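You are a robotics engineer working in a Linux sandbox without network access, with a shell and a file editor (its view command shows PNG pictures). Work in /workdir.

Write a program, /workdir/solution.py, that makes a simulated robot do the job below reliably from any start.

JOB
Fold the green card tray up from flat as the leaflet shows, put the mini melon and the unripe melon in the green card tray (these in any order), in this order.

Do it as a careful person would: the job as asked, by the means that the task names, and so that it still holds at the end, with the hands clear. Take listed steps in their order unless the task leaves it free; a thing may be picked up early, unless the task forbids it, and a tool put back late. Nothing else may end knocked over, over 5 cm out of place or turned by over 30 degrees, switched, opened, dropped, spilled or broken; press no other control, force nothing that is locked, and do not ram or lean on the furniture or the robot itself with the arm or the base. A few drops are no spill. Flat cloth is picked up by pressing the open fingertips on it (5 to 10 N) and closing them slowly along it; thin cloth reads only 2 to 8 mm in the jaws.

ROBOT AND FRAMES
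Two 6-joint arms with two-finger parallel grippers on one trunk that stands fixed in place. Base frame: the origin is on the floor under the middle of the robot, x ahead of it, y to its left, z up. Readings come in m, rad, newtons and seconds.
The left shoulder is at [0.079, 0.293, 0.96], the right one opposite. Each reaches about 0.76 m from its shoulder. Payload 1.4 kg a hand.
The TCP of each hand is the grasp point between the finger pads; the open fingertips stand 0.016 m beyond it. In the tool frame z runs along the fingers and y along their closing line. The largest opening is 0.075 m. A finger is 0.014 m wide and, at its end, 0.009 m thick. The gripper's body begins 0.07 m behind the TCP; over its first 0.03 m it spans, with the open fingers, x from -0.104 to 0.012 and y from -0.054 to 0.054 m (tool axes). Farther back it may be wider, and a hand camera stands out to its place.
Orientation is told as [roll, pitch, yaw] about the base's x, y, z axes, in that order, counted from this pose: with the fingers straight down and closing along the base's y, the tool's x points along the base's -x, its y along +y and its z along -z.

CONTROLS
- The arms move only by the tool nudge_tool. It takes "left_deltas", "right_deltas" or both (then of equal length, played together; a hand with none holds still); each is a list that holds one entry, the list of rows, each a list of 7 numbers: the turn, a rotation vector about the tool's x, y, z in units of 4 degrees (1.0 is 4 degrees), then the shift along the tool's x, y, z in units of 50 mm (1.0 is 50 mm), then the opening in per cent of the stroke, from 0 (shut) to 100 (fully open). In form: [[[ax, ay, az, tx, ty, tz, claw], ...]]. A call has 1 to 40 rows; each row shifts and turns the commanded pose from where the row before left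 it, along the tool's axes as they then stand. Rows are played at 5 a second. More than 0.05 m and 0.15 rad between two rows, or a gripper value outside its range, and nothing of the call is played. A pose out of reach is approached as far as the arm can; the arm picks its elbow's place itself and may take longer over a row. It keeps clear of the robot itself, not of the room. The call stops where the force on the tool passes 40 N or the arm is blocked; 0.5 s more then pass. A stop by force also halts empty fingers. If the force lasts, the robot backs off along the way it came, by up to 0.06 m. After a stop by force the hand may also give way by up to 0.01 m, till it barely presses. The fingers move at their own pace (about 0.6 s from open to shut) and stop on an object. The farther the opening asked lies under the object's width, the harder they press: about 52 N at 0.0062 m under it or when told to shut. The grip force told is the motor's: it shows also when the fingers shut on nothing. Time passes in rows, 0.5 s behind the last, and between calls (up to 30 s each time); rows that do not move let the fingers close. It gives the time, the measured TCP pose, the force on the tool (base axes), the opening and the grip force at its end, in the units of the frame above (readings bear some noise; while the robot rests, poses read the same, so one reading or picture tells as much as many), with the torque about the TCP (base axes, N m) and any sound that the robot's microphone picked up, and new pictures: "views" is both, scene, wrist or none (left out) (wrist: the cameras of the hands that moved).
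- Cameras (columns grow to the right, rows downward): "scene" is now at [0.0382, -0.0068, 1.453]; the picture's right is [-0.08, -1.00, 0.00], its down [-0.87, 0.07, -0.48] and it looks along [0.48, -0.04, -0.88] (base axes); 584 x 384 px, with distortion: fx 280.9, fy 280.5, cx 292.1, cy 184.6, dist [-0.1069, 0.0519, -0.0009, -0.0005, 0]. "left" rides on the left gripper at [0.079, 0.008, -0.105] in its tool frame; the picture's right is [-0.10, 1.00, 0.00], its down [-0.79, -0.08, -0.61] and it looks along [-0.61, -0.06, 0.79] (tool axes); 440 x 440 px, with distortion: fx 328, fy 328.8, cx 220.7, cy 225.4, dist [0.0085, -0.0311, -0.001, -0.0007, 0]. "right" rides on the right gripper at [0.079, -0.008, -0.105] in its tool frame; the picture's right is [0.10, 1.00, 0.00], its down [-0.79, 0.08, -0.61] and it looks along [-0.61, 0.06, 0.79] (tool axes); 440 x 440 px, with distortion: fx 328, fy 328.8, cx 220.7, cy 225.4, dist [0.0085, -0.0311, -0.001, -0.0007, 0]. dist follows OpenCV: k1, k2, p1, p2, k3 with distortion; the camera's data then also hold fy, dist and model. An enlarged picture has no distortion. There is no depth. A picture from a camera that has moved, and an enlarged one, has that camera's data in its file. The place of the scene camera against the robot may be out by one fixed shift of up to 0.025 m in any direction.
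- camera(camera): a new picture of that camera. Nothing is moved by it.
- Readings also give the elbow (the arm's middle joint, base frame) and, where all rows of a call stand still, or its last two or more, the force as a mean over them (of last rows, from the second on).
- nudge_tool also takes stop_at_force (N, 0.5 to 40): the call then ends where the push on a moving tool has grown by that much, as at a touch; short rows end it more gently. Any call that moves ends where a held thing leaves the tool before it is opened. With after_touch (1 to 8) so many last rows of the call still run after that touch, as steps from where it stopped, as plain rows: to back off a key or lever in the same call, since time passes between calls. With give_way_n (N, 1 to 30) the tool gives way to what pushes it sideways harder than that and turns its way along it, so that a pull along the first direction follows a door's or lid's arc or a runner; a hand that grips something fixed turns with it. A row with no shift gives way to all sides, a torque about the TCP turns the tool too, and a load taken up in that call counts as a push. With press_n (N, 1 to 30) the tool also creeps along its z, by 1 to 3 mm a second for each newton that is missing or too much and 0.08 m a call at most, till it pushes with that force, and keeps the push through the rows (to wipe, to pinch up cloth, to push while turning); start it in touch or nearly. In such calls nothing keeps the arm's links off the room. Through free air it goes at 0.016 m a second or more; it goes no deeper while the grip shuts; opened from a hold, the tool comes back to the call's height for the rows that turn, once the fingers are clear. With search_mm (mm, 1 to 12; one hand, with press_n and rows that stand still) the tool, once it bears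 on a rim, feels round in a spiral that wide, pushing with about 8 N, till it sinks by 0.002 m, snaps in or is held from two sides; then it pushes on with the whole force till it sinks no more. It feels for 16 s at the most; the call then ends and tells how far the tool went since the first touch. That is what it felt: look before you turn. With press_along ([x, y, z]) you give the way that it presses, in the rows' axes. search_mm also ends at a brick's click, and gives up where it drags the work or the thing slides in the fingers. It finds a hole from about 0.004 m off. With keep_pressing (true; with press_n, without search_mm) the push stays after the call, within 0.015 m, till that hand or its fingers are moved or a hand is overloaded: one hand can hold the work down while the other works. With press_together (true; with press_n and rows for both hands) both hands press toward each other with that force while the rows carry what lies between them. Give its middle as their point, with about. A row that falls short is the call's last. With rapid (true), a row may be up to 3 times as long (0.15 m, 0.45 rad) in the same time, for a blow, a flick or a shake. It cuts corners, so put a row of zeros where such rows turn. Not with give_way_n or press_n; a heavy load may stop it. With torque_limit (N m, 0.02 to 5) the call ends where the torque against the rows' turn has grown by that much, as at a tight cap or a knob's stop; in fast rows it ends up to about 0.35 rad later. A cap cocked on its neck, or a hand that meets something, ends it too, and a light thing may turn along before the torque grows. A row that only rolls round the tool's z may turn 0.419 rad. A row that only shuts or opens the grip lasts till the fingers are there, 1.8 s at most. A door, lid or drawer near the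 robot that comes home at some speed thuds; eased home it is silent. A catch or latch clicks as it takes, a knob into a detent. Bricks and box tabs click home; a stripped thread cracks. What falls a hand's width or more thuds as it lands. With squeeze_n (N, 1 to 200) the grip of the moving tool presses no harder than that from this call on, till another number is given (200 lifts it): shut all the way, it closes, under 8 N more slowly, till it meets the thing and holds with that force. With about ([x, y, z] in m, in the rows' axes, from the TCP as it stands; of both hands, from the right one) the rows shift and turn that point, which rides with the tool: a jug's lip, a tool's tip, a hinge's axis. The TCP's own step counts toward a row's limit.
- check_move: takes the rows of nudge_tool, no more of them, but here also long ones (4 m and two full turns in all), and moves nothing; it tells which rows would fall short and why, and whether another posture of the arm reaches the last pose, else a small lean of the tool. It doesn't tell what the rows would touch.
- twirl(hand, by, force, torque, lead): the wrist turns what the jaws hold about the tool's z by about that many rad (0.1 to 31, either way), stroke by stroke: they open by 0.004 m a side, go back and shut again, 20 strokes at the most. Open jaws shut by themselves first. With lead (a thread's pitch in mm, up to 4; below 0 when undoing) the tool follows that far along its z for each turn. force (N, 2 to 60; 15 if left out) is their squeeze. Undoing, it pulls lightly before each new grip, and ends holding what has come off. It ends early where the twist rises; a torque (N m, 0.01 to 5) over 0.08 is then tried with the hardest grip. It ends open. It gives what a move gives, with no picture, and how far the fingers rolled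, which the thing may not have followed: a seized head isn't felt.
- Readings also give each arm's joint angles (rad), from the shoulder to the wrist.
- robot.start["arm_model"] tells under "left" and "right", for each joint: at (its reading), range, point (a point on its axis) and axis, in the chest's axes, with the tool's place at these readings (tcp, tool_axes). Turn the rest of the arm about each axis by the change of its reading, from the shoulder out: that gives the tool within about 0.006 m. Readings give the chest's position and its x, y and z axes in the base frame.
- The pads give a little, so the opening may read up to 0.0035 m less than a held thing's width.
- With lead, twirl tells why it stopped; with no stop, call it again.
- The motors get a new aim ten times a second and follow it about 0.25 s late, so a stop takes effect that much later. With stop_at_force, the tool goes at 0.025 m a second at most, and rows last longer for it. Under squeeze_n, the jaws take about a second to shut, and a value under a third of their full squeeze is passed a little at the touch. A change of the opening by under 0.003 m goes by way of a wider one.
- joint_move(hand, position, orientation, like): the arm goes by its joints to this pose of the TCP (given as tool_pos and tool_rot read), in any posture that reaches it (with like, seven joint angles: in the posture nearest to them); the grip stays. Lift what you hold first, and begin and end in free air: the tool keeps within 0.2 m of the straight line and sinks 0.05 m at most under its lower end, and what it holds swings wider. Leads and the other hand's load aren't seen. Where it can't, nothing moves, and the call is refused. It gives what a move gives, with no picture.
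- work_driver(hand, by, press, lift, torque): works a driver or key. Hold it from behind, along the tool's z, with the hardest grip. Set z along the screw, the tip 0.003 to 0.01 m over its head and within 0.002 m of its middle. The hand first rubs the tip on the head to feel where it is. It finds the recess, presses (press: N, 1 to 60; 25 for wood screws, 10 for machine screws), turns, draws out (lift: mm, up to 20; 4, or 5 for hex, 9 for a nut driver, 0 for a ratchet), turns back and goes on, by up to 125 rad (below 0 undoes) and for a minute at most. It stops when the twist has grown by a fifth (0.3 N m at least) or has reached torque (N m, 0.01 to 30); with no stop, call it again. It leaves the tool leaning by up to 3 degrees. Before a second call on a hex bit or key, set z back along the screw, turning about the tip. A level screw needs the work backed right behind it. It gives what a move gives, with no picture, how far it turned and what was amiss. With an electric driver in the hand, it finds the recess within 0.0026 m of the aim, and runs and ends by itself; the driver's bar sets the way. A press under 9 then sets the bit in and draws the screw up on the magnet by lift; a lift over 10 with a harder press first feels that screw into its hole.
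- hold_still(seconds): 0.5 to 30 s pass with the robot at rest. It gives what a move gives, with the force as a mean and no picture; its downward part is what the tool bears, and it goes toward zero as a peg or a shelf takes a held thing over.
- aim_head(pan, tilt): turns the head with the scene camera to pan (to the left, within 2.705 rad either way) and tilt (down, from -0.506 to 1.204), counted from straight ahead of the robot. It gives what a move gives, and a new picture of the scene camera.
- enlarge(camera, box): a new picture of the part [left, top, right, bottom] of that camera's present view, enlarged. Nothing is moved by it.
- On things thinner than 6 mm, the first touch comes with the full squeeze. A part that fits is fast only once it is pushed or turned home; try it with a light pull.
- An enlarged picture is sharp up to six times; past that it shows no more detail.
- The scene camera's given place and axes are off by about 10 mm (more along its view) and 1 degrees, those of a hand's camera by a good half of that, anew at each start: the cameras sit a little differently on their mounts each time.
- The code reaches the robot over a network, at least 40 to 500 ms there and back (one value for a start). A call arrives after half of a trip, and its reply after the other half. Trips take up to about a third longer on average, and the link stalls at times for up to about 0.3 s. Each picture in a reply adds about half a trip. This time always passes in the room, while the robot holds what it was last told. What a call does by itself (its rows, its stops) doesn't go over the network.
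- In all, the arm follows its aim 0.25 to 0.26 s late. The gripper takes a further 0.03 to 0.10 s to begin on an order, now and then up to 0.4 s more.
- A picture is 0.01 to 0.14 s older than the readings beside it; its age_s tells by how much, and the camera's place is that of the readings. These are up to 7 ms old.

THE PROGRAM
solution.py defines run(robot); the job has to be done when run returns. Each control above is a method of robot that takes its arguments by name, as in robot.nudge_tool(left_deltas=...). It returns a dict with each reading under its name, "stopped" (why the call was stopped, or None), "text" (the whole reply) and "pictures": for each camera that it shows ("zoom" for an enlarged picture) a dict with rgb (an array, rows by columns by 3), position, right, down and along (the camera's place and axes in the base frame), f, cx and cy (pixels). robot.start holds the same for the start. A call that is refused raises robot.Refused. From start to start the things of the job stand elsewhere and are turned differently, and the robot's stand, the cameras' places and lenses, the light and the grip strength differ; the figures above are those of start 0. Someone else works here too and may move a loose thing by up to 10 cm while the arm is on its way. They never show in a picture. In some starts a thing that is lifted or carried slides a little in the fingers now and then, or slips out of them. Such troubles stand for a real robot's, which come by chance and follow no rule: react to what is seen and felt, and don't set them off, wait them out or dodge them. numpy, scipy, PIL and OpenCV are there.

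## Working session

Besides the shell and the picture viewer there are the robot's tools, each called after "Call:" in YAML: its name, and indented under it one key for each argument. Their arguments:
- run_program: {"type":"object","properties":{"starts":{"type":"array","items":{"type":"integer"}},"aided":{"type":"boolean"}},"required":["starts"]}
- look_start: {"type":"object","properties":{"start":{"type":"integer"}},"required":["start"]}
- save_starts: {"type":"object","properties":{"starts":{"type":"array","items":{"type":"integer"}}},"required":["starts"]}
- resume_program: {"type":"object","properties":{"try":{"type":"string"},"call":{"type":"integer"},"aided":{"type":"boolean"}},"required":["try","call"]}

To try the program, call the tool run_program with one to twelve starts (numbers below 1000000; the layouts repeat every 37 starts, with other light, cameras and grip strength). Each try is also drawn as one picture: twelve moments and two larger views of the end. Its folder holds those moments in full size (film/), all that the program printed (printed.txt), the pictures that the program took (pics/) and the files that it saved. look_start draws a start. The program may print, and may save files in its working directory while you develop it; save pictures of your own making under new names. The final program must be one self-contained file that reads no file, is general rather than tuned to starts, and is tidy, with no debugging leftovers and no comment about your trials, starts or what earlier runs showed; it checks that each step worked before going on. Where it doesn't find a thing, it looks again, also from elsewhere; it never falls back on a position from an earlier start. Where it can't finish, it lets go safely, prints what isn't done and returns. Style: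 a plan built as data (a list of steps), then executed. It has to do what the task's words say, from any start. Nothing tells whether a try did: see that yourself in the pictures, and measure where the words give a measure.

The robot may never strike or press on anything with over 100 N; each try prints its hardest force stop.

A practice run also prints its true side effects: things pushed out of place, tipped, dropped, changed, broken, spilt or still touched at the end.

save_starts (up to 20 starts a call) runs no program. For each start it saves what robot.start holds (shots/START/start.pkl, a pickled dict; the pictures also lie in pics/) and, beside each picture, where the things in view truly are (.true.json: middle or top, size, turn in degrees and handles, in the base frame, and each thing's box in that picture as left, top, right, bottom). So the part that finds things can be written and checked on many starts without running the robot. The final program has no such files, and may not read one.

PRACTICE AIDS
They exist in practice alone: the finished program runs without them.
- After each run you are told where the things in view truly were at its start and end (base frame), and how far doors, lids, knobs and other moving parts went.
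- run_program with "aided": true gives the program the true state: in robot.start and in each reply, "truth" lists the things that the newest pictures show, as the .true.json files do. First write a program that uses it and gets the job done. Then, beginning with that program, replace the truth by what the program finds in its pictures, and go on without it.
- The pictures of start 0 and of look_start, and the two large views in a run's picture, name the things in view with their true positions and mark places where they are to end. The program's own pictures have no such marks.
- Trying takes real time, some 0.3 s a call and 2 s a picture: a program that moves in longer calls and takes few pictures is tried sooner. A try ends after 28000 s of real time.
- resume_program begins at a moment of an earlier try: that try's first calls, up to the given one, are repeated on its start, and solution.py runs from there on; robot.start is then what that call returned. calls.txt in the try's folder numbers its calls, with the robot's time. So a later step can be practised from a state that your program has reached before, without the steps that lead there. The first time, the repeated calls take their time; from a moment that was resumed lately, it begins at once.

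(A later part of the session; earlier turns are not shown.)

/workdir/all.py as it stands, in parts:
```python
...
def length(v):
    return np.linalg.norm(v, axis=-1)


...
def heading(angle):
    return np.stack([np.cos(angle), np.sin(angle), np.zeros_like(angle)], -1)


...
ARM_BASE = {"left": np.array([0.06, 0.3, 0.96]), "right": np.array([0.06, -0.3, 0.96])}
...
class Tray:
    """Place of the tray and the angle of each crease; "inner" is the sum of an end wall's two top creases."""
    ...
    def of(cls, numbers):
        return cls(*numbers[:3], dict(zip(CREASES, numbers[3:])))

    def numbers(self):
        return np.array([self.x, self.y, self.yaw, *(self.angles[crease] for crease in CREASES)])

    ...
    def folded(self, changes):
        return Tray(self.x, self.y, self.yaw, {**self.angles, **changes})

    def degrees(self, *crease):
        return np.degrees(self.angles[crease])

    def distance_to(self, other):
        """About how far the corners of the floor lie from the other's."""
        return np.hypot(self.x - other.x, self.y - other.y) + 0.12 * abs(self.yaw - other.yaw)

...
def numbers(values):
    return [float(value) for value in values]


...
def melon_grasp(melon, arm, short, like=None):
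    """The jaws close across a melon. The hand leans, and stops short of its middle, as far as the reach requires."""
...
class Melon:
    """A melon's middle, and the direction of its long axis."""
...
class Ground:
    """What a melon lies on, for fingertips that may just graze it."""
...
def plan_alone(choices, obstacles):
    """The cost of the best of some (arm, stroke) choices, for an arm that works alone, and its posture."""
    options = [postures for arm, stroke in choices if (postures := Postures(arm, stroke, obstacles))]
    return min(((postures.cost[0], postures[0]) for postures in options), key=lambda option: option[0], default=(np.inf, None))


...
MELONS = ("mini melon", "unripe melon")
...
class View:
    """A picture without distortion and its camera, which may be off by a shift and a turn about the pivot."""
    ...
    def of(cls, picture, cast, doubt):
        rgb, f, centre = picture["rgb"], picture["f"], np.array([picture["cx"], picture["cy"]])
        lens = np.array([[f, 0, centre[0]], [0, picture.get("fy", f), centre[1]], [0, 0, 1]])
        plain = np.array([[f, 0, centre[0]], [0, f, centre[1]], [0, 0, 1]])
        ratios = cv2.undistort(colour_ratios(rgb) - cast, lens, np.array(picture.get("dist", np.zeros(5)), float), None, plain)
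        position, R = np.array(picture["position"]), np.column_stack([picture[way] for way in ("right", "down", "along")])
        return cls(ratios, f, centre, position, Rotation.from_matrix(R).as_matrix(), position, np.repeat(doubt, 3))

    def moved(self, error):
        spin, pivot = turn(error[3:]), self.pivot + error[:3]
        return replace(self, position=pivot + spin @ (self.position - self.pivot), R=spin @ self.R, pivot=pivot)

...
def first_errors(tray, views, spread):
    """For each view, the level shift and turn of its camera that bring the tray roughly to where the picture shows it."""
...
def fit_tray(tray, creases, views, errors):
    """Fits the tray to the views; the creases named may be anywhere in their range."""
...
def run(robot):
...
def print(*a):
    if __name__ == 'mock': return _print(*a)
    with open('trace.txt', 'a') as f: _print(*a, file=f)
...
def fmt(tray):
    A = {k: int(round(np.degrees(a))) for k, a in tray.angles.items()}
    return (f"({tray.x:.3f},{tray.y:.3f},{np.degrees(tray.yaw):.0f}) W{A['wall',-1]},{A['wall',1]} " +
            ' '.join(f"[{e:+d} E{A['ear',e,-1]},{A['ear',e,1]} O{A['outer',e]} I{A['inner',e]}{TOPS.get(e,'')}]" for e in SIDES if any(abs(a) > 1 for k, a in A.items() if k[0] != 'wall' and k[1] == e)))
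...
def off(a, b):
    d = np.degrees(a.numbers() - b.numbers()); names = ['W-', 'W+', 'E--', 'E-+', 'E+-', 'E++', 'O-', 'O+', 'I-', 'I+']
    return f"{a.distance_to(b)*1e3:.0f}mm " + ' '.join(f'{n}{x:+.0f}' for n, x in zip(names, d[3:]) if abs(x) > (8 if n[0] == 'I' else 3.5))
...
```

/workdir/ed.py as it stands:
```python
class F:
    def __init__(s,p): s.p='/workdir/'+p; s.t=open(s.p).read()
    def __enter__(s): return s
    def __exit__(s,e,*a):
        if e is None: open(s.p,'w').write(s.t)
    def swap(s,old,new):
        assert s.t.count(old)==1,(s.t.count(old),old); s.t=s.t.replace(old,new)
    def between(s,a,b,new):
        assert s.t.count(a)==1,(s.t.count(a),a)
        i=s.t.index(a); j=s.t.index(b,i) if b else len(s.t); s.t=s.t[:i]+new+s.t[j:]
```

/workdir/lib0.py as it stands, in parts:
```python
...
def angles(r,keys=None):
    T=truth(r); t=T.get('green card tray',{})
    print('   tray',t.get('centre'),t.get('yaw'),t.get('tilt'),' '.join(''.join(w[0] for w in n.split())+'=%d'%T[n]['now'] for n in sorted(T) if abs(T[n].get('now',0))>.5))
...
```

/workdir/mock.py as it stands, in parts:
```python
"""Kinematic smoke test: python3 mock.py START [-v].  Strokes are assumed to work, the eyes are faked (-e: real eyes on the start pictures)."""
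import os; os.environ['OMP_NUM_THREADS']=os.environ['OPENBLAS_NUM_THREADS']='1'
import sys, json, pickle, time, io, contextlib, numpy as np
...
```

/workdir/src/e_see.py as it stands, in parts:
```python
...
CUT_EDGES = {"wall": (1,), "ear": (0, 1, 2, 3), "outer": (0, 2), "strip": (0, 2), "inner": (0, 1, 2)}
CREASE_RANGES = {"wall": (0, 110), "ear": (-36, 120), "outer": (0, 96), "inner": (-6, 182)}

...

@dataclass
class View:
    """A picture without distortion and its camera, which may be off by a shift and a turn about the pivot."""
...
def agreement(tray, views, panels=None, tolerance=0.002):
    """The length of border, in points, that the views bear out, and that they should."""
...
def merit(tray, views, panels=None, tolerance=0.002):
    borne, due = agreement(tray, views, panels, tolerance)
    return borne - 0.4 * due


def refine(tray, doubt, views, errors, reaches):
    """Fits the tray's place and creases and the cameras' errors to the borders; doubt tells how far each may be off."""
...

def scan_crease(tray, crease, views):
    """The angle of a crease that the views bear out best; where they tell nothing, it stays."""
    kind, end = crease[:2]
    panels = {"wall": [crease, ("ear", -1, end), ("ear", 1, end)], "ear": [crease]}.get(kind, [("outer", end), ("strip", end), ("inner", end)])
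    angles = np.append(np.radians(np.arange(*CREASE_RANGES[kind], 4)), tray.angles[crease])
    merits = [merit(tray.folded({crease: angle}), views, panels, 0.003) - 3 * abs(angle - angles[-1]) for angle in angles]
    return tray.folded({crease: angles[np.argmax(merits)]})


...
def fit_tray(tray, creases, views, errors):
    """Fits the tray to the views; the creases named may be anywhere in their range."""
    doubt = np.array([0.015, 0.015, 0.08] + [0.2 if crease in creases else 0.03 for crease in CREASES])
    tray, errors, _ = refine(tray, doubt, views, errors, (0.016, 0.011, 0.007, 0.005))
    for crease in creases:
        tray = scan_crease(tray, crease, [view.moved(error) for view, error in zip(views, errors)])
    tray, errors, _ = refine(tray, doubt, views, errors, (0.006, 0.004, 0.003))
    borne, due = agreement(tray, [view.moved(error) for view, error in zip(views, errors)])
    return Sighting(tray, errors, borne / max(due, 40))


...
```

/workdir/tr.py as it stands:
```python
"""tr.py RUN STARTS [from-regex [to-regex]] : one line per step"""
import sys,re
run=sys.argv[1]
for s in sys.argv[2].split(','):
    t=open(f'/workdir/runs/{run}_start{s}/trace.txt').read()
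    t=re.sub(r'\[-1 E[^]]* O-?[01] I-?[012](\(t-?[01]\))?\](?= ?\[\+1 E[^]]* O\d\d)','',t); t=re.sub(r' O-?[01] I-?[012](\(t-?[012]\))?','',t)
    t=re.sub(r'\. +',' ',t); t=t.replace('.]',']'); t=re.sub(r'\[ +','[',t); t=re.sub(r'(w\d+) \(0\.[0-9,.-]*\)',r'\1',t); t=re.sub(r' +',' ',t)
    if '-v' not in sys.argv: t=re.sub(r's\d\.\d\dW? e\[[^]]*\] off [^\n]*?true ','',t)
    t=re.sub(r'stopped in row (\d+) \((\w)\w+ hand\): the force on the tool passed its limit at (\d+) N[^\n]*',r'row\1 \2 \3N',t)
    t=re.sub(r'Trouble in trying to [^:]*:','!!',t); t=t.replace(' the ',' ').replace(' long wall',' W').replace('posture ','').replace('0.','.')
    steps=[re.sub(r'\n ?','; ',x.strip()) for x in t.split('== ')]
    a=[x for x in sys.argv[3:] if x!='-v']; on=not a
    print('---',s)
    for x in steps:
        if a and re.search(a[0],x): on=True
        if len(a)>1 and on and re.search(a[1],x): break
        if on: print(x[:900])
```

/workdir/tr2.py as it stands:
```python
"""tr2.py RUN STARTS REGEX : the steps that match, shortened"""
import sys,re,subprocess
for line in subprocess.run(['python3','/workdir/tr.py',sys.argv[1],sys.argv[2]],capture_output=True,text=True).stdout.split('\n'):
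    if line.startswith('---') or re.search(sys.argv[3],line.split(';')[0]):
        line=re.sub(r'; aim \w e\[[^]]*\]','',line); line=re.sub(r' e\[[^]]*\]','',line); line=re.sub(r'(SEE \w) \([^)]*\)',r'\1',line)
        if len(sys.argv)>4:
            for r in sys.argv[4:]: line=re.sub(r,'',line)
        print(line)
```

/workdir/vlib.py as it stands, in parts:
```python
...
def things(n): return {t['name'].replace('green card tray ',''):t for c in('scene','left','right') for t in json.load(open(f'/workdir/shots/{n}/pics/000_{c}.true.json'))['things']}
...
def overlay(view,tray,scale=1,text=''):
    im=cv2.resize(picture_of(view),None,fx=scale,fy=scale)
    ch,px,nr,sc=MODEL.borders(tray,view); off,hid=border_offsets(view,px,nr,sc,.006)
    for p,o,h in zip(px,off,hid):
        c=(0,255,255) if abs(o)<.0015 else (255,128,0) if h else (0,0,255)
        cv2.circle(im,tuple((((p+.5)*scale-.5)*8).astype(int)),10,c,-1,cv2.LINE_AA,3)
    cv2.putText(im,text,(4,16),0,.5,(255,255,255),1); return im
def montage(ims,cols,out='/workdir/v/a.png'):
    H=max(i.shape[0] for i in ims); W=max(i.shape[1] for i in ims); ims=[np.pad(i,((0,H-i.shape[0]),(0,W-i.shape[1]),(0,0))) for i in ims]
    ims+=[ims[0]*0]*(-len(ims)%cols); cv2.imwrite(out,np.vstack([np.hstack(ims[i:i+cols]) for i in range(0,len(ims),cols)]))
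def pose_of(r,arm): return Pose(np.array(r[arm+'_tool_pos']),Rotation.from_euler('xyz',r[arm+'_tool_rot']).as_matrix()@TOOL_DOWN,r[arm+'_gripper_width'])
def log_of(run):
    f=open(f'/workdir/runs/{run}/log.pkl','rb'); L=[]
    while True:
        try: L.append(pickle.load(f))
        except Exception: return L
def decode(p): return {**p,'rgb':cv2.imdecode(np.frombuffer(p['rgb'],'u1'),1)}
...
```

```bash
cd /workdir && python3 tr2.py 050 2,11,16,29 'pick|lay' '; stage [12][^;]*' '; grasp[^;]*(?=; melons)' | cut -c1-520; cat e9.py; cat mock_all.txt | cut -c1-250 | grep -E '^(13|14|36) '
```

```text
--- 2
#423 863s pick up unripe melon; melons m [.683 -.21 .771] off [8 -2 -1] -0 u [.586 -.192 .771] off [8 -1 -1] 6; melons m [.672 -.204 .759] off [-3 4 -13] 4 u [.575 -.189 .762] off [-3 2 -10] 3; melons m [.674 -.205 .761] off [-1 3 -11] 3 u [.578 -.189 .761] off [-0 2 -11] 4; melons m [.676 -.207 .762] off [1 1 -10] 5 u [.58 -.189 .756] off [2 2 -16] 5; grasp r short 0 tilt 18 slope 7 skew 2; stage 3 lag [1 -0 -1] now [0 -1 4] r [285 231 7] F[3 -7 8] w75; gripped r [284 228 6] F[1 -6 7] w53; risen r [285 226 76] F[1
#437 901s lay unripe melon in tray; laid -12 r [51 0 5] F[5 -4 11] w53; melons m [.687 -.209 .771] off [9 -1 -1] 0 u [.378 .067 .774] off [-1 -9 4] 1
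#455 928s pick up mini melon; melons m [.687 -.209 .771] off [9 -1 -1] 0 u [.378 .067 .774] off [-1 -9 4] 1; melons m [.679 -.205 .756] off [1 3 -16] 4; melons m [.683 -.204 .755] off [5 4 -17] 5; melons m [.687 -.202 .752] off [9 6 -20] 4; grasp r short 8 tilt 32 slope 25 skew 4; stage 3 lag [-0 -1 -3] now [-1 -3 10] r [284 343 15] F[5 -11 17] w74; !! fingers did not get round mini melon
#472 960s pick up mini melon; melons m [.687 -.209 .771] off [9 -1 -1] 0 u [.379 .067 .773] off [-0 -9 3] 2; melons m [.676 -.207 .759] off [-2 1 -13] 3; melons m [.679 -.209 .758] off [1 -1 -14] 3; melons m [.682 -.208 .756] off [4 -0 -16] 4; grasp r short 8 tilt 22 slope 21 skew 4; stage 3 lag [1 -1 -3] now [1 2 -1] r [288 344 10] F[-2 5 -0] w74; gripped r [288 345 11] F[2 -5 2] w53; risen r [286 351 91] F[2 -8 -1] w53
#483 990s lay mini melon in tray; laid -3 r [-63 9 22] F[-1 1 5] w53; melons m [.389 .186 .774] off [0 -8 4] -2 u [.379 .068 .774] off [-0 -8 4] 2
--- 11
#531 895s pick up unripe melon; melons m [.802 -.224 .771] off [-0 -9 -1] 1 u [.707 -.256 .772] off [-2 -6 0] -1; melons m [.801 -.229 .781] off [-1 -14 9] -9 u [.709 -.251 .774] off [-0 -1 2] -7; melons m [.799 -.231 .78 ] off [-3 -16 8] -9 u [.706 -.252 .773] off [-3 -2 1] -6; melons m [.799 -.233 .779] off [-3 -18 7] -7 u [.706 -.254 .771] off [-3 -4 -1] -6; grasp r short 8 tilt 30 slope 29 skew 6; stage 3 lag [-2 1 -2] now [2 1 1] r [254 379 29] F[-0 3 -0] w72; gripped r [258 374 25] F[2 -8 1] w54; risen r [259
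#545 929s lay unripe melon in tray; laid 1 r [51 -4 26] F[-5 1 5] w54; melons m [.802 -.224 .771] off [-0 -9 -1] 1 u [.383 .004 .773] off [5 -2 3] -1
#560 951s pick up mini melon; melons m [.802 -.224 .771] off [-0 -9 -1] 0 u [.383 .003 .773] off [5 -3 3] -1; melons m [.798 -.219 .78 ] off [-4 -4 8] -9; melons m [.797 -.222 .778] off [-5 -7 6] -9; melons m [.797 -.223 .777] off [-5 -8 5] -8; grasp r short 20 tilt 54 slope 50 skew 15; stage 3 lag [0 1 -2] now [-3 4 -0] r [213 460 49] F[2 -9 3] w74; gripped r [215 455 43] F[0 -2 1] w52; STOP #571 stopped in row 4 (right hand): held thing left tool; commanded pose is now the; !! right hand was stopped: stopped in r
#579 978s pick up mini melon; melons m [.808 -.23 .771] off [-0 -9 -1] -3 u [.383 .003 .773] off [5 -3 3] -1; melons m [.804 -.223 .78 ] off [-4 -2 8] -10; melons m [.804 -.228 .776] off [-4 -7 4] -10; melons m [.804 -.228 .777] off [-4 -7 5] -8; grasp r short 20 tilt 54 slope 50 skew 12; stage 3 lag [-2 -1 -5] now [-7 22 7] r [215 472 68] F[1 -7 12] w74; gripped r [222 463 43] F[2 -9 4] w50; STOP #590 stopped in row 4 (right hand): held thing left tool; commanded pose is now the; !! right hand was stopped: stopped
#598 1006s pick up mini melon; melons m [.812 -.235 .771] off [-1 -9 -1] -3 u [.382 .003 .773] off [4 -3 3] -2; melons m [.81 -.229 .779] off [-3 -3 7] -8; melons m [.808 -.228 .778] off [-5 -2 6] -8; melons m [.808 -.229 .777] off [-5 -3 5] -8; grasp r short 25 tilt 57 slope 57 skew 2; stage 3 lag [-1 -0 -2] now [-0 1 -1] r [219 466 49] F[4 -8 3] w72; gripped r [220 461 42] F[-2 1 2] w47; STOP #609 stopped in row 4 (right hand): held thing left tool; commanded pose is now the; !! right hand was stopped: stopped in
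#617 1034s pick up mini melon; melons m [.818 -.24 .771] off [-1 -9 -1] -2 u [.383 .003 .773] off [5 -3 3] -1; melons m [.817 -.234 .78 ] off [-2 -3 8] -9; melons m [.816 -.233 .778] off [-3 -2 6] -10; melons m [.815 -.234 .776] off [-4 -3 4] -10; grasp r short 25 tilt 57 slope 57 skew 8; stage 3 lag [-1 -1 -3] now [-0 1 1] r [223 472 49] F[3 -9 3] w75; STOP #627 stopped in row 1 (right hand): held thing left tool; commanded pose is now the; !! right hand was stopped: stopped in row 1 (right hand): held thing left 
#635 1060s pick up mini melon; melons u [.383 .003 .773] off [5 -3 3] -0; melons u [.359 .052 .769] off [-19 46 -1] -1; melons u [.378 .008 .792] off [-0 2 22] -9; !! mini melon is not seen
#656 1081s pick up mini melon; melons u [.382 .003 .774] off [4 -3 4] -1; melons u [.359 .051 .769] off [-19 45 -1] -1; melons u [.377 .007 .793] off [-1 1 23] -9; !! mini melon is not seen; Stopped: could not pick up mini melon Not done: put melons in tray.
--- 16
#749 1577s pick up unripe melon; melons m [.636 -.058 .771] off [10 -1 -1] 1 u [.551 -.112 .772] off [8 -1 0] 3; melons m [.626 -.056 .771] off [0 1 -1] -2 u [.544 -.109 .768] off [1 2 -4] -2; melons m [.632 -.058 .767] off [6 -1 -5] 0 u [.546 -.112 .766] off [3 -1 -6] -2; melons m [.629 -.057 .77 ] off [3 -0 -2] -2 u [.547 -.112 .765] off [4 -1 -7] -1; grasp r short 0 tilt 18 slope 7 skew 7; stage 3 lag [1 0 -1] now [1 -0 1] r [177 214 13] F[0 -2 0] w74; gripped r [178 213 11] F[1 -2 2] w53; risen r [177 211 82] F
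#763 1612s lay unripe melon in tray; laid -7 r [51 -2 10] F[2 -1 6] w53; melons m [.636 -.058 .771] off [10 -1 -1] 2 u [.371 .036 .773] off [5 -4 3] 0
#780 1638s pick up mini melon; melons m [.636 -.058 .771] off [10 -1 -1] 2 u [.37 .037 .773] off [4 -3 3] -1; melons m [.632 -.071 .77 ] off [6 -14 -2] -2; melons m [.631 -.073 .77 ] off [5 -16 -2] -1; melons m [.63 -.073 .77 ] off [4 -16 -2] -8; grasp l short 8 tilt 49 slope 13 skew 6; stage 3 lag [-1 0 -2] now [1 -0 -2] l [125 290 27] F[-4 -9 1] w75; gripped l [125 289 25] F[2 7 -1] w53; risen l [122 286 90] F[-0 -1 -4] w53
#791 1666s lay mini melon in tray; laid -12 l [-50 -1 15] F[-1 -2 9] w53; melons m [.387 .168 .774] off [4 -3 4] -3 u [.371 .036 .773] off [5 -4 3] -0
--- 29
#474 1108s pick up unripe melon; melons m [.776 -.18 .771] off [6 -1 -1] -0 u [.686 -.136 .772] off [5 -1 -0] 1; melons m [.78 -.167 .783] off [10 12 11] 3 u [.69 -.123 .778] off [9 12 6] 2; melons m [.784 -.162 .783] off [14 17 11] -2 u [.688 -.124 .776] off [7 11 4] 2; melons m [.777 -.168 .785] off [7 11 13] 5 u [.687 -.124 .773] off [6 11 1] 3; grasp r short 8 tilt 42 slope 26 skew 4; stage 3 lag [-1 1 -1] now [0 -0 5] r [231 289 34] F[3 -12 8] w73; gripped r [228 288 32] F[1 -1 6] w53; risen r [229 284 77] F[0
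#488 1150s lay unripe melon in tray; laid 1 r [-57 -1 27] F[-2 3 5] w53; melons m [.777 -.181 .771] off [5 -2 -1] 1 u [.38 .108 .773] off [1 -2 3] 5
#503 1178s pick up mini melon; melons m [.777 -.181 .771] off [5 -2 -1] 0 u [.38 .108 .773] off [1 -2 3] 4; melons m [.784 -.163 .784] off [12 16 12] 5; melons m [.781 -.168 .783] off [9 11 11] 4; melons m [.782 -.167 .782] off [10 12 10] 0; grasp r short 14 tilt 60 slope 39 skew 14; stage 3 lag [-3 -0 -3] now [3 3 1] r [284 378 50] F[1 -10 4] w73; gripped r [281 376 47] F[2 -9 2] w54; risen r [282 374 113] F[1 -7 -2] w54
#514 1202s lay mini melon in tray; laid -0 r [53 -2 31] F[-1 2 6] w54; melons m [.394 .003 .771] off [-2 2 1] 10 u [.381 .105 .773] off [2 -3 3] 4
def make_plan(melons):
    return [("melon", [replace(step, tries=2) for step in melon_steps(name)]) for name in melons]
13 (0.297,0.147,-58)  715s cpu 225 costs 2 2 5 5 inf inf inf inf 3 1 3 0 0 1 2 0 1 1 to (0.267,0.057,-58) W ; to (0.297,0.237,-48) W ; to (0.327,0.177,-48) W ; ! turn in the near ear of the left end: the arms cannot reach that part of the tray ; ! sq
14 (0.303,0.242,-56)  689s cpu 86 costs 2 1 2 2 2 2 3 1 3 0 0 1 2 1 1 to (0.421,0.122,-56) W ; SWING 0.095 (0.393,0.092,-31) W ; to (0.423,0.092,-61) W ; to (0.333,0.122,-71) W ; ! lay the unripe melon in the tray: the hand cannot get into the tray ;
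36 (0.311,0.123,-60)  703s cpu 119 costs 2 3 1 2 2 inf inf inf inf 2 1 2 0 0 1 1 0 1 0 to (0.297,0.065,-60) W ; SWING -0.095 (0.341,0.123,-15) W ; ! turn in the near ear of the left end: the arms cannot reach that part of the tray ; ! square the near
```

```bash
cd /workdir && cat > t12.py <<'E'
from vlib import *
T=things(11); print({k:v for k,v in T.items() if 'pivot' not in v})
rows=[]
for n in range(37):
    T=things(n)
    for k in MELONS:
        m=Melon(np.array(T[k]['centre']),np.radians(T[k]['yaw'])); d=(m.centre-ARM_BASE['right'])[:2]; r=length(d)
        if r>.66:
            a=np.degrees(np.arccos(abs(heading(m.yaw)[:2]@d/r)))
            c,p=plan_alone([('right',melon_grasp(m,'right',s)) for s in (0,.004,.008,.011,.014,.017,.02,.025)],[Ground(m.centre[2]-.032)])
            rows.append((r,f"{n} {k[0]} r {r:.3f} ang {a:.0f} short {p.path[-1].short*1e3:.0f} tilt {np.degrees(np.arccos(-p.R[2,2])):.0f} slope {np.degrees(np.arcsin(abs(p.R[2,1]))):.0f} skew {np.degrees(np.arcsin(abs(p.R[:,1]@heading(m.yaw)))):.0f}"))
for r,s in sorted(rows)[::-1]: print(s)
E
python3 t12.py; ls runs/050_start11/ runs/050_start11/film 2>/dev/null | head -30
```

```text
{'green card tray': {'name': 'green card tray', 'centre': [0.393, 0.092, 0.741], 'size': [0.246, 0.138, 0.003], 'yaw': -30.0, 'tilt': 0, 'foot_top_z': [0.74, 0.743]}, 'mini melon': {'name': 'mini melon', 'centre': [0.802, -0.215, 0.772], 'size': [0.079, 0.054, 0.054], 'yaw': 111.0, 'tilt': 1, 'foot_top_z': [0.744, 0.799], 'box': [261, 411, 303, 440]}, 'inside': {'name': 'green card tray inside', 'top': [0.395, 0.095, 0.743], 'size': [0.202, 0.111], 'yaw': -30.0}, 'unripe melon': {'name': 'unripe melon', 'centre': [0.709, -0.25, 0.772], 'size': [0.079, 0.054, 0.054], 'yaw': -69.0, 'tilt': 1, 'foot_top_z': [0.744, 0.799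], 'box': [259, 380, 303, 416]}, 'leaflet': {'name': 'leaflet', 'centre': [0.55, 0.432, 0.873], 'size': [0.42, 0.193, 0.265], 'yaw': -43.0, 'tilt': 0, 'foot_top_z': [0.74, 1.005]}}
runs/050_start11/:
calls.txt
film.png
printed.txt
solution.py
trace.txtTraceback (most recent call last):
  File "/workdir/t12.py", line 11, in <module>
    rows.append((r,f"{n} {k[0]} r {r:.3f} ang {a:.0f} short {p.path[-1].short*1e3:.0f} tilt {np.degrees(np.arccos(-p.R[2,2])):.0f} slope {np.degrees(np.arcsin(abs(p.R[2,1]))):.0f} skew {np.degrees(np.arcsin(abs(p.R[:,1]@heading(m.yaw)))):.0f}"))
                                                             ^^^^^^
AttributeError: 'NoneType' object has no attribute 'path'
```

View /workdir/shots/11/pics/000_scene.png

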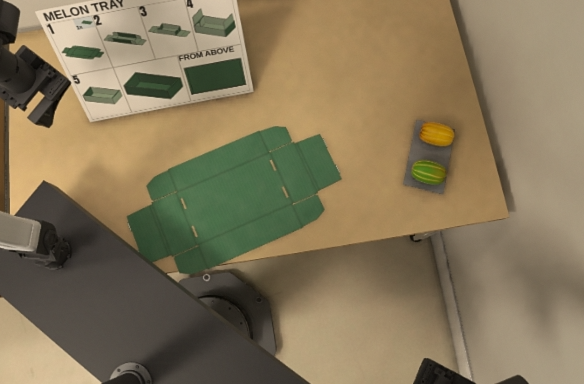

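```bash
cd /workdir && python3 - <<'E'
import re
t=open('t12.py').read()
t=t.replace("            rows.append((r,f\"{n} {k[0]} r {r:.3f} ang {a:.0f} short","            if p is None: rows.append((r,f'{n} {k[0]} r {r:.3f} ang {a:.0f} NONE {m.centre}')); continue\n            rows.append((r,f\"{n} {k[0]} {m.centre[:2]} r {r:.3f} ang {a:.0f} short").replace("T=things(11); print({k:v for k,v in T.items() if 'pivot' not in v})","")
open('t12.py','w').write(t)
E
python3 t12.py
```

```text
14 u r 0.804 ang 57 NONE [0.769 0.079 0.772]
11 m [ 0.802 -0.215] r 0.747 ang 76 short 20 tilt 54 slope 50 skew 10
34 u [ 0.752 -0.062] r 0.732 ang 42 short 11 tilt 60 slope 39 skew 5
18 m [ 0.756 -0.081] r 0.730 ang 14 short 11 tilt 60 slope 35 skew 8
21 u [0.712 0.023] r 0.728 ang 44 short 8 tilt 61 slope 32 skew 7
0 m [ 0.764 -0.124] r 0.726 ang 88 short 17 tilt 49 slope 49 skew 3
14 m [ 0.719 -0.007] r 0.721 ang 53 short 8 tilt 57 slope 35 skew 14
29 m [ 0.77  -0.179] r 0.720 ang 55 short 8 tilt 57 slope 35 skew 16
4 u [ 0.72 -0.02] r 0.717 ang 14 short 8 tilt 60 slope 31 skew 2
17 m [ 0.769 -0.203] r 0.716 ang 61 short 8 tilt 56 slope 35 skew 11
5 m [ 0.726 -0.048] r 0.712 ang 77 short 14 tilt 45 slope 44 skew 3
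33 u [ 0.755 -0.153] r 0.710 ang 46 short 8 tilt 54 slope 31 skew 9
18 u [ 0.76 -0.18] r 0.710 ang 7 short 4 tilt 57 slope 18 skew 5
7 m [ 0.755 -0.154] r 0.710 ang 11 short 4 tilt 57 slope 18 skew 1
7 u [ 0.719 -0.062] r 0.701 ang 3 short 4 tilt 54 slope 16 skew 9
4 m [ 0.735 -0.118] r 0.699 ang 6 short 4 tilt 54 slope 16 skew 6
28 u [ 0.738 -0.15 ] r 0.694 ang 3 short 8 tilt 51 slope 14 skew 8
28 m [ 0.751 -0.248] r 0.693 ang 5 short 8 tilt 51 slope 14 skew 7
27 u [ 0.723 -0.113] r 0.689 ang 20 short 4 tilt 51 slope 14 skew 8
24 m [ 0.743 -0.227] r 0.687 ang 64 short 8 tilt 48 slope 32 skew 3
12 m [ 0.695 -0.039] r 0.687 ang 8 short 4 tilt 51 slope 14 skew 4
35 u [ 0.744 -0.258] r 0.685 ang 76 short 11 tilt 41 slope 40 skew 3
15 u [ 0.739 -0.233] r 0.682 ang 75 short 11 tilt 36 slope 35 skew 2
25 u [ 0.69  -0.045] r 0.680 ang 30 short 4 tilt 49 slope 13 skew 6
12 u [ 0.717 -0.135] r 0.677 ang 0 short 4 tilt 48 slope 0 skew 0
22 m [ 0.706 -0.117] r 0.671 ang 30 short 4 tilt 49 slope 13 skew 6
34 m [ 0.666 -0.013] r 0.671 ang 36 short 4 tilt 46 slope 10 skew 11
27 m [ 0.666 -0.032] r 0.663 ang 12 short 0 tilt 46 slope 2 skew 0
21 m [ 0.679 -0.071] r 0.660 ang 38 short 4 tilt 48 slope 10 skew 2
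```

```bash
cd /workdir && head -40 t3.py; echo ------; head -40 t5.py; nproc; free -g | head -2; ls runs/*/log.pkl | wc -l; ls -la runs/04[4-8]*/log.pkl
```

```text
from vlib import *
def seq(run,ns,tray=None):
    L=log_of(run); calls={it[1]:it for it in L if it[0]=='call'}
    sights=[it for it in L if it[0]=='sight']
    for n in ns:
        it=calls[n]; s=[x for x in sights if x[2]<=n][-1]; T=Tray.of(s[-1] if s[-1] is not None else s[9])
        r=it[4]; B=np.column_stack([T.way(1,0),T.way(0,1),UP]); o=f"#{n} {it[2][:6]} {r['clock']:.1f}"
        for arm in ARMS:
            p=pose_of(r,arm); rows=it[3].get(arm+'_deltas')
            o+=f" | {arm[0]}{len(rows[0]) if rows else ''} tip{(T.local(p.tip)*1e3).round()} z{(p.R[:,2]@B).round(2)} F{(np.array(r[arm+'_wrist_force'])@B).round()} w{p.opening*1e3:.0f}"
        print(re.sub(r' +',' ',o).replace('. ',' ').replace('.]',']').replace('[ ','['), (r['stopped'] or '')[:40])
import re
if __name__=='__main__': seq(sys.argv[1],range(int(sys.argv[2]),int(sys.argv[3])+1))
------
from t4 import *
import collections
def cls(i):
    n=name(i); return n.rstrip('0123456789')
ok=collections.defaultdict(list)
runs=sys.argv[1:] 
for run in runs:
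    L=log_of(run); calls=[it for it in L if it[0]=='call']
    for p,it in zip(calls,calls[1:]):
        if it[2]!='nudge_tool' or 'press_n' in it[3]: continue
        arm=[k for k in it[3] if k.endswith('_deltas')][0][:-7]; rows=np.array(it[3][arm+'_deltas'][0]); r=it[4]
        if r['stopped'] or np.linalg.norm(p[4][arm+'_wrist_force'])>5: continue
        P=pose_of(p[4],arm); Q=[]
        for row in rows:
            P=Pose(P.p+P.R@row[3:6]*.05,P.R@turn(row[:3]*np.radians(4)),row[6]/100*.075); Q.append((joints_for(arm,P),P.opening))
        other=arm_balls(OTHER[arm],np.delete(r[OTHER[arm]+'_joint angles'],2),r[OTHER[arm]+'_gripper_width'])
        G=[]
        for q,o in Q:
            if np.isnan(q).any(): G.append((np.nan,'','')); continue
            a=arm_balls(arm,q,o); d=length(a[:,None,:3]-other[None,:,:3])-a[:,None,3]-other[None,:,3]; i,j=np.unravel_index(d.argmin(),d.shape)
            G.append((d.min()*1e3,cls(i),cls(j)))
        dt=r['clock']-p[4]['clock']
        if dt<len(rows)*.2+.45:
            here=pose_of(r,arm).p; k=int(np.argmin([length(chain(arm,q)[0].p-here) if not np.isnan(q).any() else 9 for q,_ in Q]))
            print(run[4:],it[1],f'near row {k}/{len(Q)} t-row {(dt-.6)/.2:.0f}',' '.join(f'{g[0]:.0f}{g[1][:2]}-{g[2][:2]}' for g in G[max(k-1,0):k+4]))
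        else:
            for g in G:
                if g[0]<70: ok[tuple(sorted(g[1:]))].append(g[0])
for k,v in sorted(ok.items()): print(k,len(v),np.sort(v)[:6].round())
2
               total        used        free      shared  buff/cache   available
Mem:               3           0           3           0           0           3
56
-rw-r--r-- 1 agent agent   723633 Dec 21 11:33 runs/044_start58/log.pkl
-rw-r--r-- 1 agent agent   584801 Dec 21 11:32 runs/044_start95/log.pkl
-rw-r--r-- 1 agent agent    52098 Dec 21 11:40 runs/045_start58/log.pkl
-rw-r--r-- 1 agent agent    98150 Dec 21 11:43 runs/046_start58/log.pkl
-rw-r--r-- 1 agent agent    68724 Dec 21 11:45 runs/047_start58/log.pkl
-rw-r--r-- 1 agent agent  7991246 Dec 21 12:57 runs/048_start0/log.pkl
-rw-r--r-- 1 agent agent  6253090 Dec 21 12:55 runs/048_start11/log.pkl
-rw-r--r-- 1 agent agent  5788703 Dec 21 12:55 runs/048_start14/log.pkl
-rw-r--r-- 1 agent agent  6174776 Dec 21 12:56 runs/048_start16/log.pkl
-rw-r--r-- 1 agent agent  6098982 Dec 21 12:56 runs/048_start17/log.pkl
-rw-r--r-- 1 agent agent 12816392 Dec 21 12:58 runs/048_start18/log.pkl
-rw-r--r-- 1 agent agent  6833099 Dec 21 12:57 runs/048_start29/log.pkl
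-rw-r--r-- 1 agent agent  6783039 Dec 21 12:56 runs/048_start34/log.pkl
-rw-r--r-- 1 agent agent  6111404 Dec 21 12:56 runs/048_start5/log.pkl
-rw-r--r-- 1 agent agent    17302 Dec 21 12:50 runs/048_start6/log.pkl
```

```bash
cd /workdir && cat > t13.py <<'E'
"""replay the logged looks: t13.py [regex on crease kinds] ; prints those that end off the truth"""
import os; os.environ['OMP_NUM_THREADS']=os.environ['OPENBLAS_NUM_THREADS']='1'
from vlib import *
import re
cv2.setNumThreads(1)
def cases(run):
    L=log_of(run); calls={it[1]:it for it in L if it[0]=='call'}; casts=next(it for it in L if it[0]=='start')[2]
    for it in L:
        if it[0]!='sight' or it[-1] is None: continue
        _,first,last,guess,arms,creases,search,serr,mounts,got,errs,share,true=it
        hands=[]
        for k,arm in enumerate(arms):
            c=calls[first+k]; v=View.of(decode(c[5]),casts[arm],(.007,.06)); p=pose_of(c[4],arm)
            hands.append(replace(v,position=v.position+p.R@mounts[arm],pivot=p.p))
        scene=View.of(decode(calls[last][5]),casts['scene'],(.001,.002)).moved(serr)
        yield dict(run=run,n=first,guess=Tray.of(guess),arms=arms,creases=creases,search=search,hands=hands,scene=scene,got=Tray.of(got),true=Tray.of(true),share=share)
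def solve(c,bias):
    g=c['guess'] if not c['search'] else replace(c['guess'],x=c['true'].x,y=c['true'].y,yaw=c['true'].yaw)
    g=replace(g,x=g.x+bias[0],y=g.y+bias[1])
    errors=np.vstack([np.zeros(6),*first_errors(g,c['hands'],(.04,.04,.12))])
    return fit_tray(g,c['creases'],[c['scene'],*c['hands']],errors)
def one(run):
    C=list(cases(run)); out=[]; n=0; cpu=0
    bias=np.median([c['got'].numbers()[:2]-c['true'].numbers()[:2] for c in C],0)
    for c in C:
        if not re.search(sys.argv[1],' '.join(k[0] for k in c['creases'])): continue
        t0=time.process_time(); s=solve(c,bias); cpu+=time.process_time()-t0; n+=1
        true=replace(c['true'],x=c['true'].x+bias[0],y=c['true'].y+bias[1]); o=off(s.tray,true)
        if len(o.split())>1 and np.abs(np.degrees(s.tray.numbers()-true.numbers()))[3:].max()>5.5 or s.tray.distance_to(true)>.006 or s.share<.6:
            out.append(f"{run[2:]} {c['n']} {c['creases'][0] if c['creases'] else ''} s{s.share:.2f} {o} | true {fmt(true)[18:]}".replace("'",'').replace(' O0 I0','').replace('_start',' '))
    return out,n,cpu
if __name__=='__main__':
    from multiprocessing import Pool
    runs=sorted(p.split('/')[-2] for pat in sys.argv[2:] or ['049','05'] for p in glob.glob(f'/workdir/runs/{pat}*/log.pkl')); N=T=B=0
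    for out,n,cpu in Pool(2).imap(one,runs):
        N+=n;T+=cpu;B+=len(out)
        for l in out: print(l,flush=True)
    print(B,'of',N,'cpu each',round(T/N,2))
E
time python3 t13.py '.'
```

```text
9 0 126 (wall, -1) s0.88 2mm E---12 | true W40,19 
9 0 150 (wall, -1) s0.90 1mm E---12 | true W43,19 
9 0 174 (wall, -1) s0.90 2mm E---12 | true W45,19 
9 0 198 (wall, -1) s0.89 1mm E---12 | true W46,19 
9 11 44 (wall, 1) s0.88 3mm W+-6 | true W0,15 
9 11 351 (outer, 1) s0.87 3mm I++8 | true W88,87 [-1 E91,93] [+1 E90,90 O50 I12]
9 11 365 (outer, 1) s0.85 5mm O++18 | true W88,87 [-1 E90,93] [+1 E89,89 O52 I112]
9 11 381 (outer, 1) s0.46 5mm E++-10 I+-73 | true W88,87 [-1 E90,93] [+1 E89,98 O52 I106]
9 11 405 (outer, 1) s0.59 5mm E+--14 I+-75 | true W88,92 [-1 E90,93] [+1 E103,98 O52 I108]
9 11 429 (outer, 1) s0.66 4mm I+-77 | true W89,92 [-1 E90,93] [+1 E103,98 O52 I111]
9 16 44 (wall, 1) s0.92 3mm W++6 | true W0,15 
9 16 94 (wall, -1) s0.82 6mm E+--14 | true W85,15 [-1 E-7,0] [+1 E2,0 O0 I1]
9 16 307 (outer, 1) s0.45 3mm W--6 O+-8 I++17 | true W85,90 [-1 E94,92] [+1 E95,98 O50 I10]
9 16 321 (outer, 1) s0.55 3mm E+-+5 E+++9 I+-9 | true W86,90 [-1 E94,92] [+1 E90,90 O90 I179]
9 19 122 (wall, -1) s0.90 1mm W-+11 | true  W0,15 
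9 3 354 (outer, 1) s0.83 5mm W++5 O+-9 I++17 | true W88,87 [-1 E91,87 O0 I2] [+1 E85,94 O13 I8]
9 3 366 (outer, 1) s0.82 6mm W--4 W++6 E+-+5 E+++9 O+-11 I++25 | true W88,87 [-1 E91,87 O0 I2] [+1 E90,94 O50 I14]
9 3 384 (outer, 1) s0.80 2mm E+++5 O+-36 I+-86 | true W87,87 [-1 E91,87 O1 I1] [+1 E90,90 O89 I111]
9 3 408 (outer, 1) s0.67 2mm I+-86 | true W88,87 [-1 E91,87 O1 I1] [+1 E89,89 O52 I111]
9 3 432 (outer, 1) s0.69 2mm I+-86 | true W89,87 [-1 E91,87 O1 I1] [+1 E100,94 O52 I111]
9 3 456 (outer, 1) s0.71 2mm I+-85 | true W90,87 [-1 E91,87 O1 I1] [+1 E100,94 O52 I111]
9 34 317 (outer, 1) s0.83 3mm O+-39 I+-61 | true W85,84 [-1 E90,94] [+1 E90,90 O89 I85]
9 34 339 (outer, 1) s0.51 2mm I+-87 | true W85,84 [-1 E90,94 O1 I0] [+1 E88,88 O52 I111]
9 34 355 (outer, 1) s0.51 2mm E+--4 I+-73 | true W85,84 [-1 E90,94 O1 I0] [+1 E92,88 O52 I98]
9 34 371 (outer, 1) s0.52 2mm E+-+4 I+-76 | true W85,84 [-1 E90,94 O1 I0] [+1 E89,88 O52 I100]
9 5 91 (wall, -1) s0.65 4mm E---11 E+--12 | true W33,16 
9 5 103 (wall, -1) s0.37 62mm W-+47 E---22 E+--12 | true W35,16 
9 5 145 (wall, -1) s0.18 37mm W-+29 E---12 E+--13 | true 4,18 [+1 E0,4]
9 5 202 (wall, 1) s0.68 4mm E++-15 | true 3,81 [-1 E-36,-1] [+1 E-36,-1]
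0 0 136 (wall, 1) s0.72 2mm E++-28 | true W90,77 [-1 E-23,0] [+1 E-20,0]
0 0 378 (outer, 1) s0.68 1mm O++45 I++91 | true  W90,78 [-1 E93,99] [+1 E94,87 O52 I88]
0 0 405 (outer, 1) s0.81 1mm O++24 I++35 | true  W90,78 [-1 E93,99] [+1 E97,87 O52 I79]
0 0 435 (outer, 1) s0.85 2mm E+-+7 | true  W90,78 [-1 E92,99] [+1 E90,86 O52 I105]
0 0 468 (outer, 1) s0.83 1mm O+-15 I++21 | true  W90,78 [-1 E92,99] [+1 E90,86 O52 I87]
0 1 407 (outer, 1) s0.69 2mm E+-+6 E+++7 O++12 I++81 | true W91,76 [-1 E92,92] [+1 E90,88 O52 I101]
0 1 438 (outer, 1) s0.89 2mm O++9 I+-9 | true W91,72 [-1 E92,92] [+1 E90,87 O52 I92]
0 1 469 (outer, 1) s0.90 1mm W+-4 E--+5 E-++8 E++-8 O++7 | true W91,76 [-1 E87,85] [+1 E90,94 O52 I82]
0 1 497 (outer, 1) s0.90 1mm E+--6 O++6 | true W92,76 [-1 E87,85] [+1 E96,95 O52 I76]
0 2 354 (outer, 1) s0.81 4mm E+-+8 | true W88,91 [-1 E92,94] [+1 E90,90 O90 I179]
0 4 145 (wall, 1) s0.77 3mm W+-15 E+++6 | true W89,113 [-1 E-21,0] [+1 E-18,0]
0 4 356 (outer, 1) s0.69 2mm W++11 E+++6 O+-10 I++22 | true W90,66 [-1 E92,91] [+1 E95,94 O50 I5]
0 4 373 (outer, 1) s0.82 2mm O++37 I++130 | true W90,66 [-1 E92,91] [+1 E95,91 O51 I50]
0 4 398 (outer, 1) s0.78 2mm O++46 I++120 | true W90,66 [-1 E92,91 O1 I0] [+1 E95,95 O52 I50]
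0 4 422 (outer, 1) s0.83 1mm O++36 I++121 | true W89,67 [-1 E92,91] [+1 E95,95 O52 I50]
0 4 447 (outer, 1) s0.80 1mm O++36 I++120 | true W89,66 [-1 E91,91] [+1 E95,94 O52 I51]
45 of 199 cpu each 0.7
real	1m35.553s
user	2m39.042s
sys	0m19.213s
```

```bash
cd /workdir && cp -r src old/c9 && python3 - <<'E'
from ed import F
with F('src/e_see.py') as f:
    f.swap('CREASE_RANGES = {"wall": (0, 110), "ear": (-36, 120), "outer": (0, 96), "inner": (-6, 182)}',
           'CREASE_RANGES = {"wall": (0, 125, 4), "ear": (-36, 120, 4), "outer": (0, 96, 5), "inner": (-5, 182, 5)}')
    f.between('def scan_crease(','@dataclass\nclass Sighting','''def scan_creases(tray, creases, views):
    """The angles of a crease, or of a flap's two, that the views bear out best; where they tell nothing, they stay."""
    kind, end = creases[0][:2]
    panels = {"wall": [creases[0], ("ear", -1, end), ("ear", 1, end)], "ear": creases}.get(kind, [("outer", end), ("strip", end), ("inner", end)])
    now = np.array([tray.angles[crease] for crease in creases])
    options = [now, *np.radians(list(product(*(np.arange(*CREASE_RANGES[crease[0]]) for crease in creases))))]
    best = max(options, key=lambda angles: merit(tray.folded(dict(zip(creases, angles))), views, panels, 0.003) - 3 * np.abs(angles - now).mean())
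    return tray.folded(dict(zip(creases, best)))


''')
    f.between('    tray, errors, _ = refine(tray, doubt, views, errors, (0.016,','    borne, due = agreement(tray, [view.moved','''    groups = [[crease, ("inner", crease[1])] if crease[0] == "outer" else [crease] for crease in creases if crease[0] != "inner"]
    tray, errors, _ = refine(tray, doubt, views, errors, (0.016, 0.011, 0.007, 0.005))
    for _ in range(2):
        before = tray.numbers()
        for group in groups:
            tray = scan_creases(tray, group, [view.moved(error) for view, error in zip(views, errors)])
        if np.abs(tray.numbers() - before).max() < 0.1:
            break
        tray, errors, _ = refine(tray, doubt, views, errors, (0.011, 0.007, 0.005))
    tray, errors, _ = refine(tray, doubt, views, errors, (0.006, 0.004, 0.003))
''')
E
time python3 t13.py '.'
```

```text
9 0 126 (wall, -1) s0.89 2mm E---12 | true W40,19 
9 0 150 (wall, -1) s0.90 1mm E---12 | true W43,19 
9 0 174 (wall, -1) s0.89 2mm E---12 | true W45,19 
9 0 198 (wall, -1) s0.89 1mm E---12 | true W46,19 
9 11 44 (wall, 1) s0.88 3mm W+-6 | true W0,15 
9 11 365 (outer, 1) s0.85 5mm O++17 | true W88,87 [-1 E90,93] [+1 E89,89 O52 I112]
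9 11 381 (outer, 1) s0.63 4mm E++-10 | true W88,87 [-1 E90,93] [+1 E89,98 O52 I106]
9 11 405 (outer, 1) s0.83 5mm E+--14 I++13 | true W88,92 [-1 E90,93] [+1 E103,98 O52 I108]
9 11 429 (outer, 1) s0.83 4mm I++13 | true W89,92 [-1 E90,93] [+1 E103,98 O52 I111]
9 16 44 (wall, 1) s0.92 3mm W++6 | true W0,15 
9 16 94 (wall, -1) s0.82 6mm E+--14 | true W85,15 [-1 E-7,0] [+1 E2,0 O0 I1]
9 16 307 (outer, 1) s0.87 6mm W--4 W++5 O+-5 I++13 | true W85,90 [-1 E94,92] [+1 E95,98 O50 I10]
9 16 321 (outer, 1) s0.51 2mm E+-+5 E+++9 | true W86,90 [-1 E94,92] [+1 E90,90 O90 I179]
9 19 122 (wall, -1) s0.90 1mm W-+11 | true  W0,15 
9 3 354 (outer, 1) s0.84 5mm W++5 O+-5 I++12 | true W88,87 [-1 E91,87 O0 I2] [+1 E85,94 O13 I8]
9 3 366 (outer, 1) s0.82 6mm W--4 W++6 E+-+4 E+++7 O+-11 I++25 | true W88,87 [-1 E91,87 O0 I2] [+1 E90,94 O50 I14]
9 3 384 (outer, 1) s0.92 2mm E+++5 O+-35 I+-17 | true W87,87 [-1 E91,87 O1 I1] [+1 E90,90 O89 I111]
9 3 408 (outer, 1) s0.73 2mm I+-14 | true W88,87 [-1 E91,87 O1 I1] [+1 E89,89 O52 I111]
9 3 432 (outer, 1) s0.76 1mm I+-14 | true W89,87 [-1 E91,87 O1 I1] [+1 E100,94 O52 I111]
9 3 456 (outer, 1) s0.78 2mm I+-11 | true W90,87 [-1 E91,87 O1 I1] [+1 E100,94 O52 I111]
9 34 317 (outer, 1) s0.83 3mm O+-39 I+-60 | true W85,84 [-1 E90,94] [+1 E90,90 O89 I85]
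9 34 339 (outer, 1) s0.51 2mm I+-86 | true W85,84 [-1 E90,94 O1 I0] [+1 E88,88 O52 I111]
9 34 355 (outer, 1) s0.50 2mm E+--4 I+-73 | true W85,84 [-1 E90,94 O1 I0] [+1 E92,88 O52 I98]
9 34 371 (outer, 1) s0.52 2mm E+-+4 I+-76 | true W85,84 [-1 E90,94 O1 I0] [+1 E89,88 O52 I100]
9 5 91 (wall, -1) s0.92 4mm E---11 E+--4 | true W33,16 
9 5 103 (wall, -1) s0.38 61mm W-+46 E---18 E+--12 | true W35,16 
9 5 145 (wall, -1) s0.28 30mm W-+27 E---12 E+-+10 E++-4 | true 4,18 [+1 E0,4]
9 5 202 (wall, 1) s0.68 4mm E++-15 | true 3,81 [-1 E-36,-1] [+1 E-36,-1]
0 0 136 (wall, 1) s0.71 3mm E++-28 | true W90,77 [-1 E-23,0] [+1 E-20,0]
0 0 435 (outer, 1) s0.88 2mm E+-+7 O+-8 I++11 | true  W90,78 [-1 E92,99] [+1 E90,86 O52 I105]
0 1 407 (outer, 1) s0.67 2mm E+-+6 E+++7 O++12 I++78 | true W91,76 [-1 E92,92] [+1 E90,88 O52 I101]
0 1 469 (outer, 1) s0.91 1mm E--+5 E-++8 E++-8 O++6 | true W91,76 [-1 E87,85] [+1 E90,94 O52 I82]
0 1 497 (outer, 1) s0.91 2mm E+--6 O++8 I+-9 | true W92,76 [-1 E87,85] [+1 E96,95 O52 I76]
0 2 354 (outer, 1) s0.87 4mm E+-+8 | true W88,91 [-1 E92,94] [+1 E90,90 O90 I179]
0 4 356 (outer, 1) s0.66 2mm W++10 E+++18 O+-49 I++85 | true W90,66 [-1 E92,91] [+1 E95,94 O50 I5]
0 4 373 (outer, 1) s0.84 2mm O++24 I+-46 | true W90,66 [-1 E92,91] [+1 E95,91 O51 I50]
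0 4 398 (outer, 1) s0.81 2mm O++49 I++91 | true W90,66 [-1 E92,91 O1 I0] [+1 E95,95 O52 I50]
0 4 422 (outer, 1) s0.83 1mm O++44 I++125 | true W89,67 [-1 E92,91] [+1 E95,95 O52 I50]
0 4 447 (outer, 1) s0.80 1mm O++44 I++130 | true W89,66 [-1 E91,91] [+1 E95,94 O52 I51]
39 of 199 cpu each 2.54
real	4m46.242s
user	8m44.192s
sys	0m10.455s
```

```bash
cd /workdir && cat > t14.py <<'E'
import sys; A=sys.argv[1:]; sys.argv=sys.argv[:1]
from t13 import *
ims=[]
for a in A:
    run,n=a.split(':'); run=run.replace('_','_start'); C=list(cases(run)); c=next(c for c in C if c['n']==int(n))
    bias=np.median([c['got'].numbers()[:2]-c['true'].numbers()[:2] for c in C],0); s=solve(c,bias)
    true=replace(c['true'],x=c['true'].x+bias[0],y=c['true'].y+bias[1])
    V=[v.moved(e) for v,e in zip([c['scene'],*c['hands']],s.errors)]
    k=c['creases'][0]; P=[(x,k[1]) for x in('outer','strip','inner')] if k[0]=='outer' else None
    tr=replace(s.tray,angles=true.angles)
    print(a,[[np.round(agreement(t,[v],P,.003)) for v in V] for t in (s.tray,tr)])
    for t,nm in((s.tray,'est'),(tr,'true')):
        for v in V[:2]:
            im=overlay(v,t,1,f'{a} {nm}'); ims.append(cv2.resize(im,None,fx=400/max(im.shape),fy=400/max(im.shape),interpolation=cv2.INTER_AREA))
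montage(ims,4)
E
python3 t14.py 050_4:398 049_34:339 050_1:407 050_4:356
```

```text
050_4:398 [[array([29., 34.]), array([0., 0.]), array([12., 15.])], [array([70., 86.]), array([0., 0.]), array([ 0., 50.])]]
049_34:339 [[array([86., 88.]), array([ 0., 38.])], [array([42., 44.]), array([ 6., 28.])]]
050_1:407 [[array([23., 32.]), array([18., 34.])], [array([29., 59.]), array([ 4., 27.])]]
050_4:356 [[array([0., 0.]), array([59., 81.])], [array([1., 1.]), array([11., 57.])]]
```

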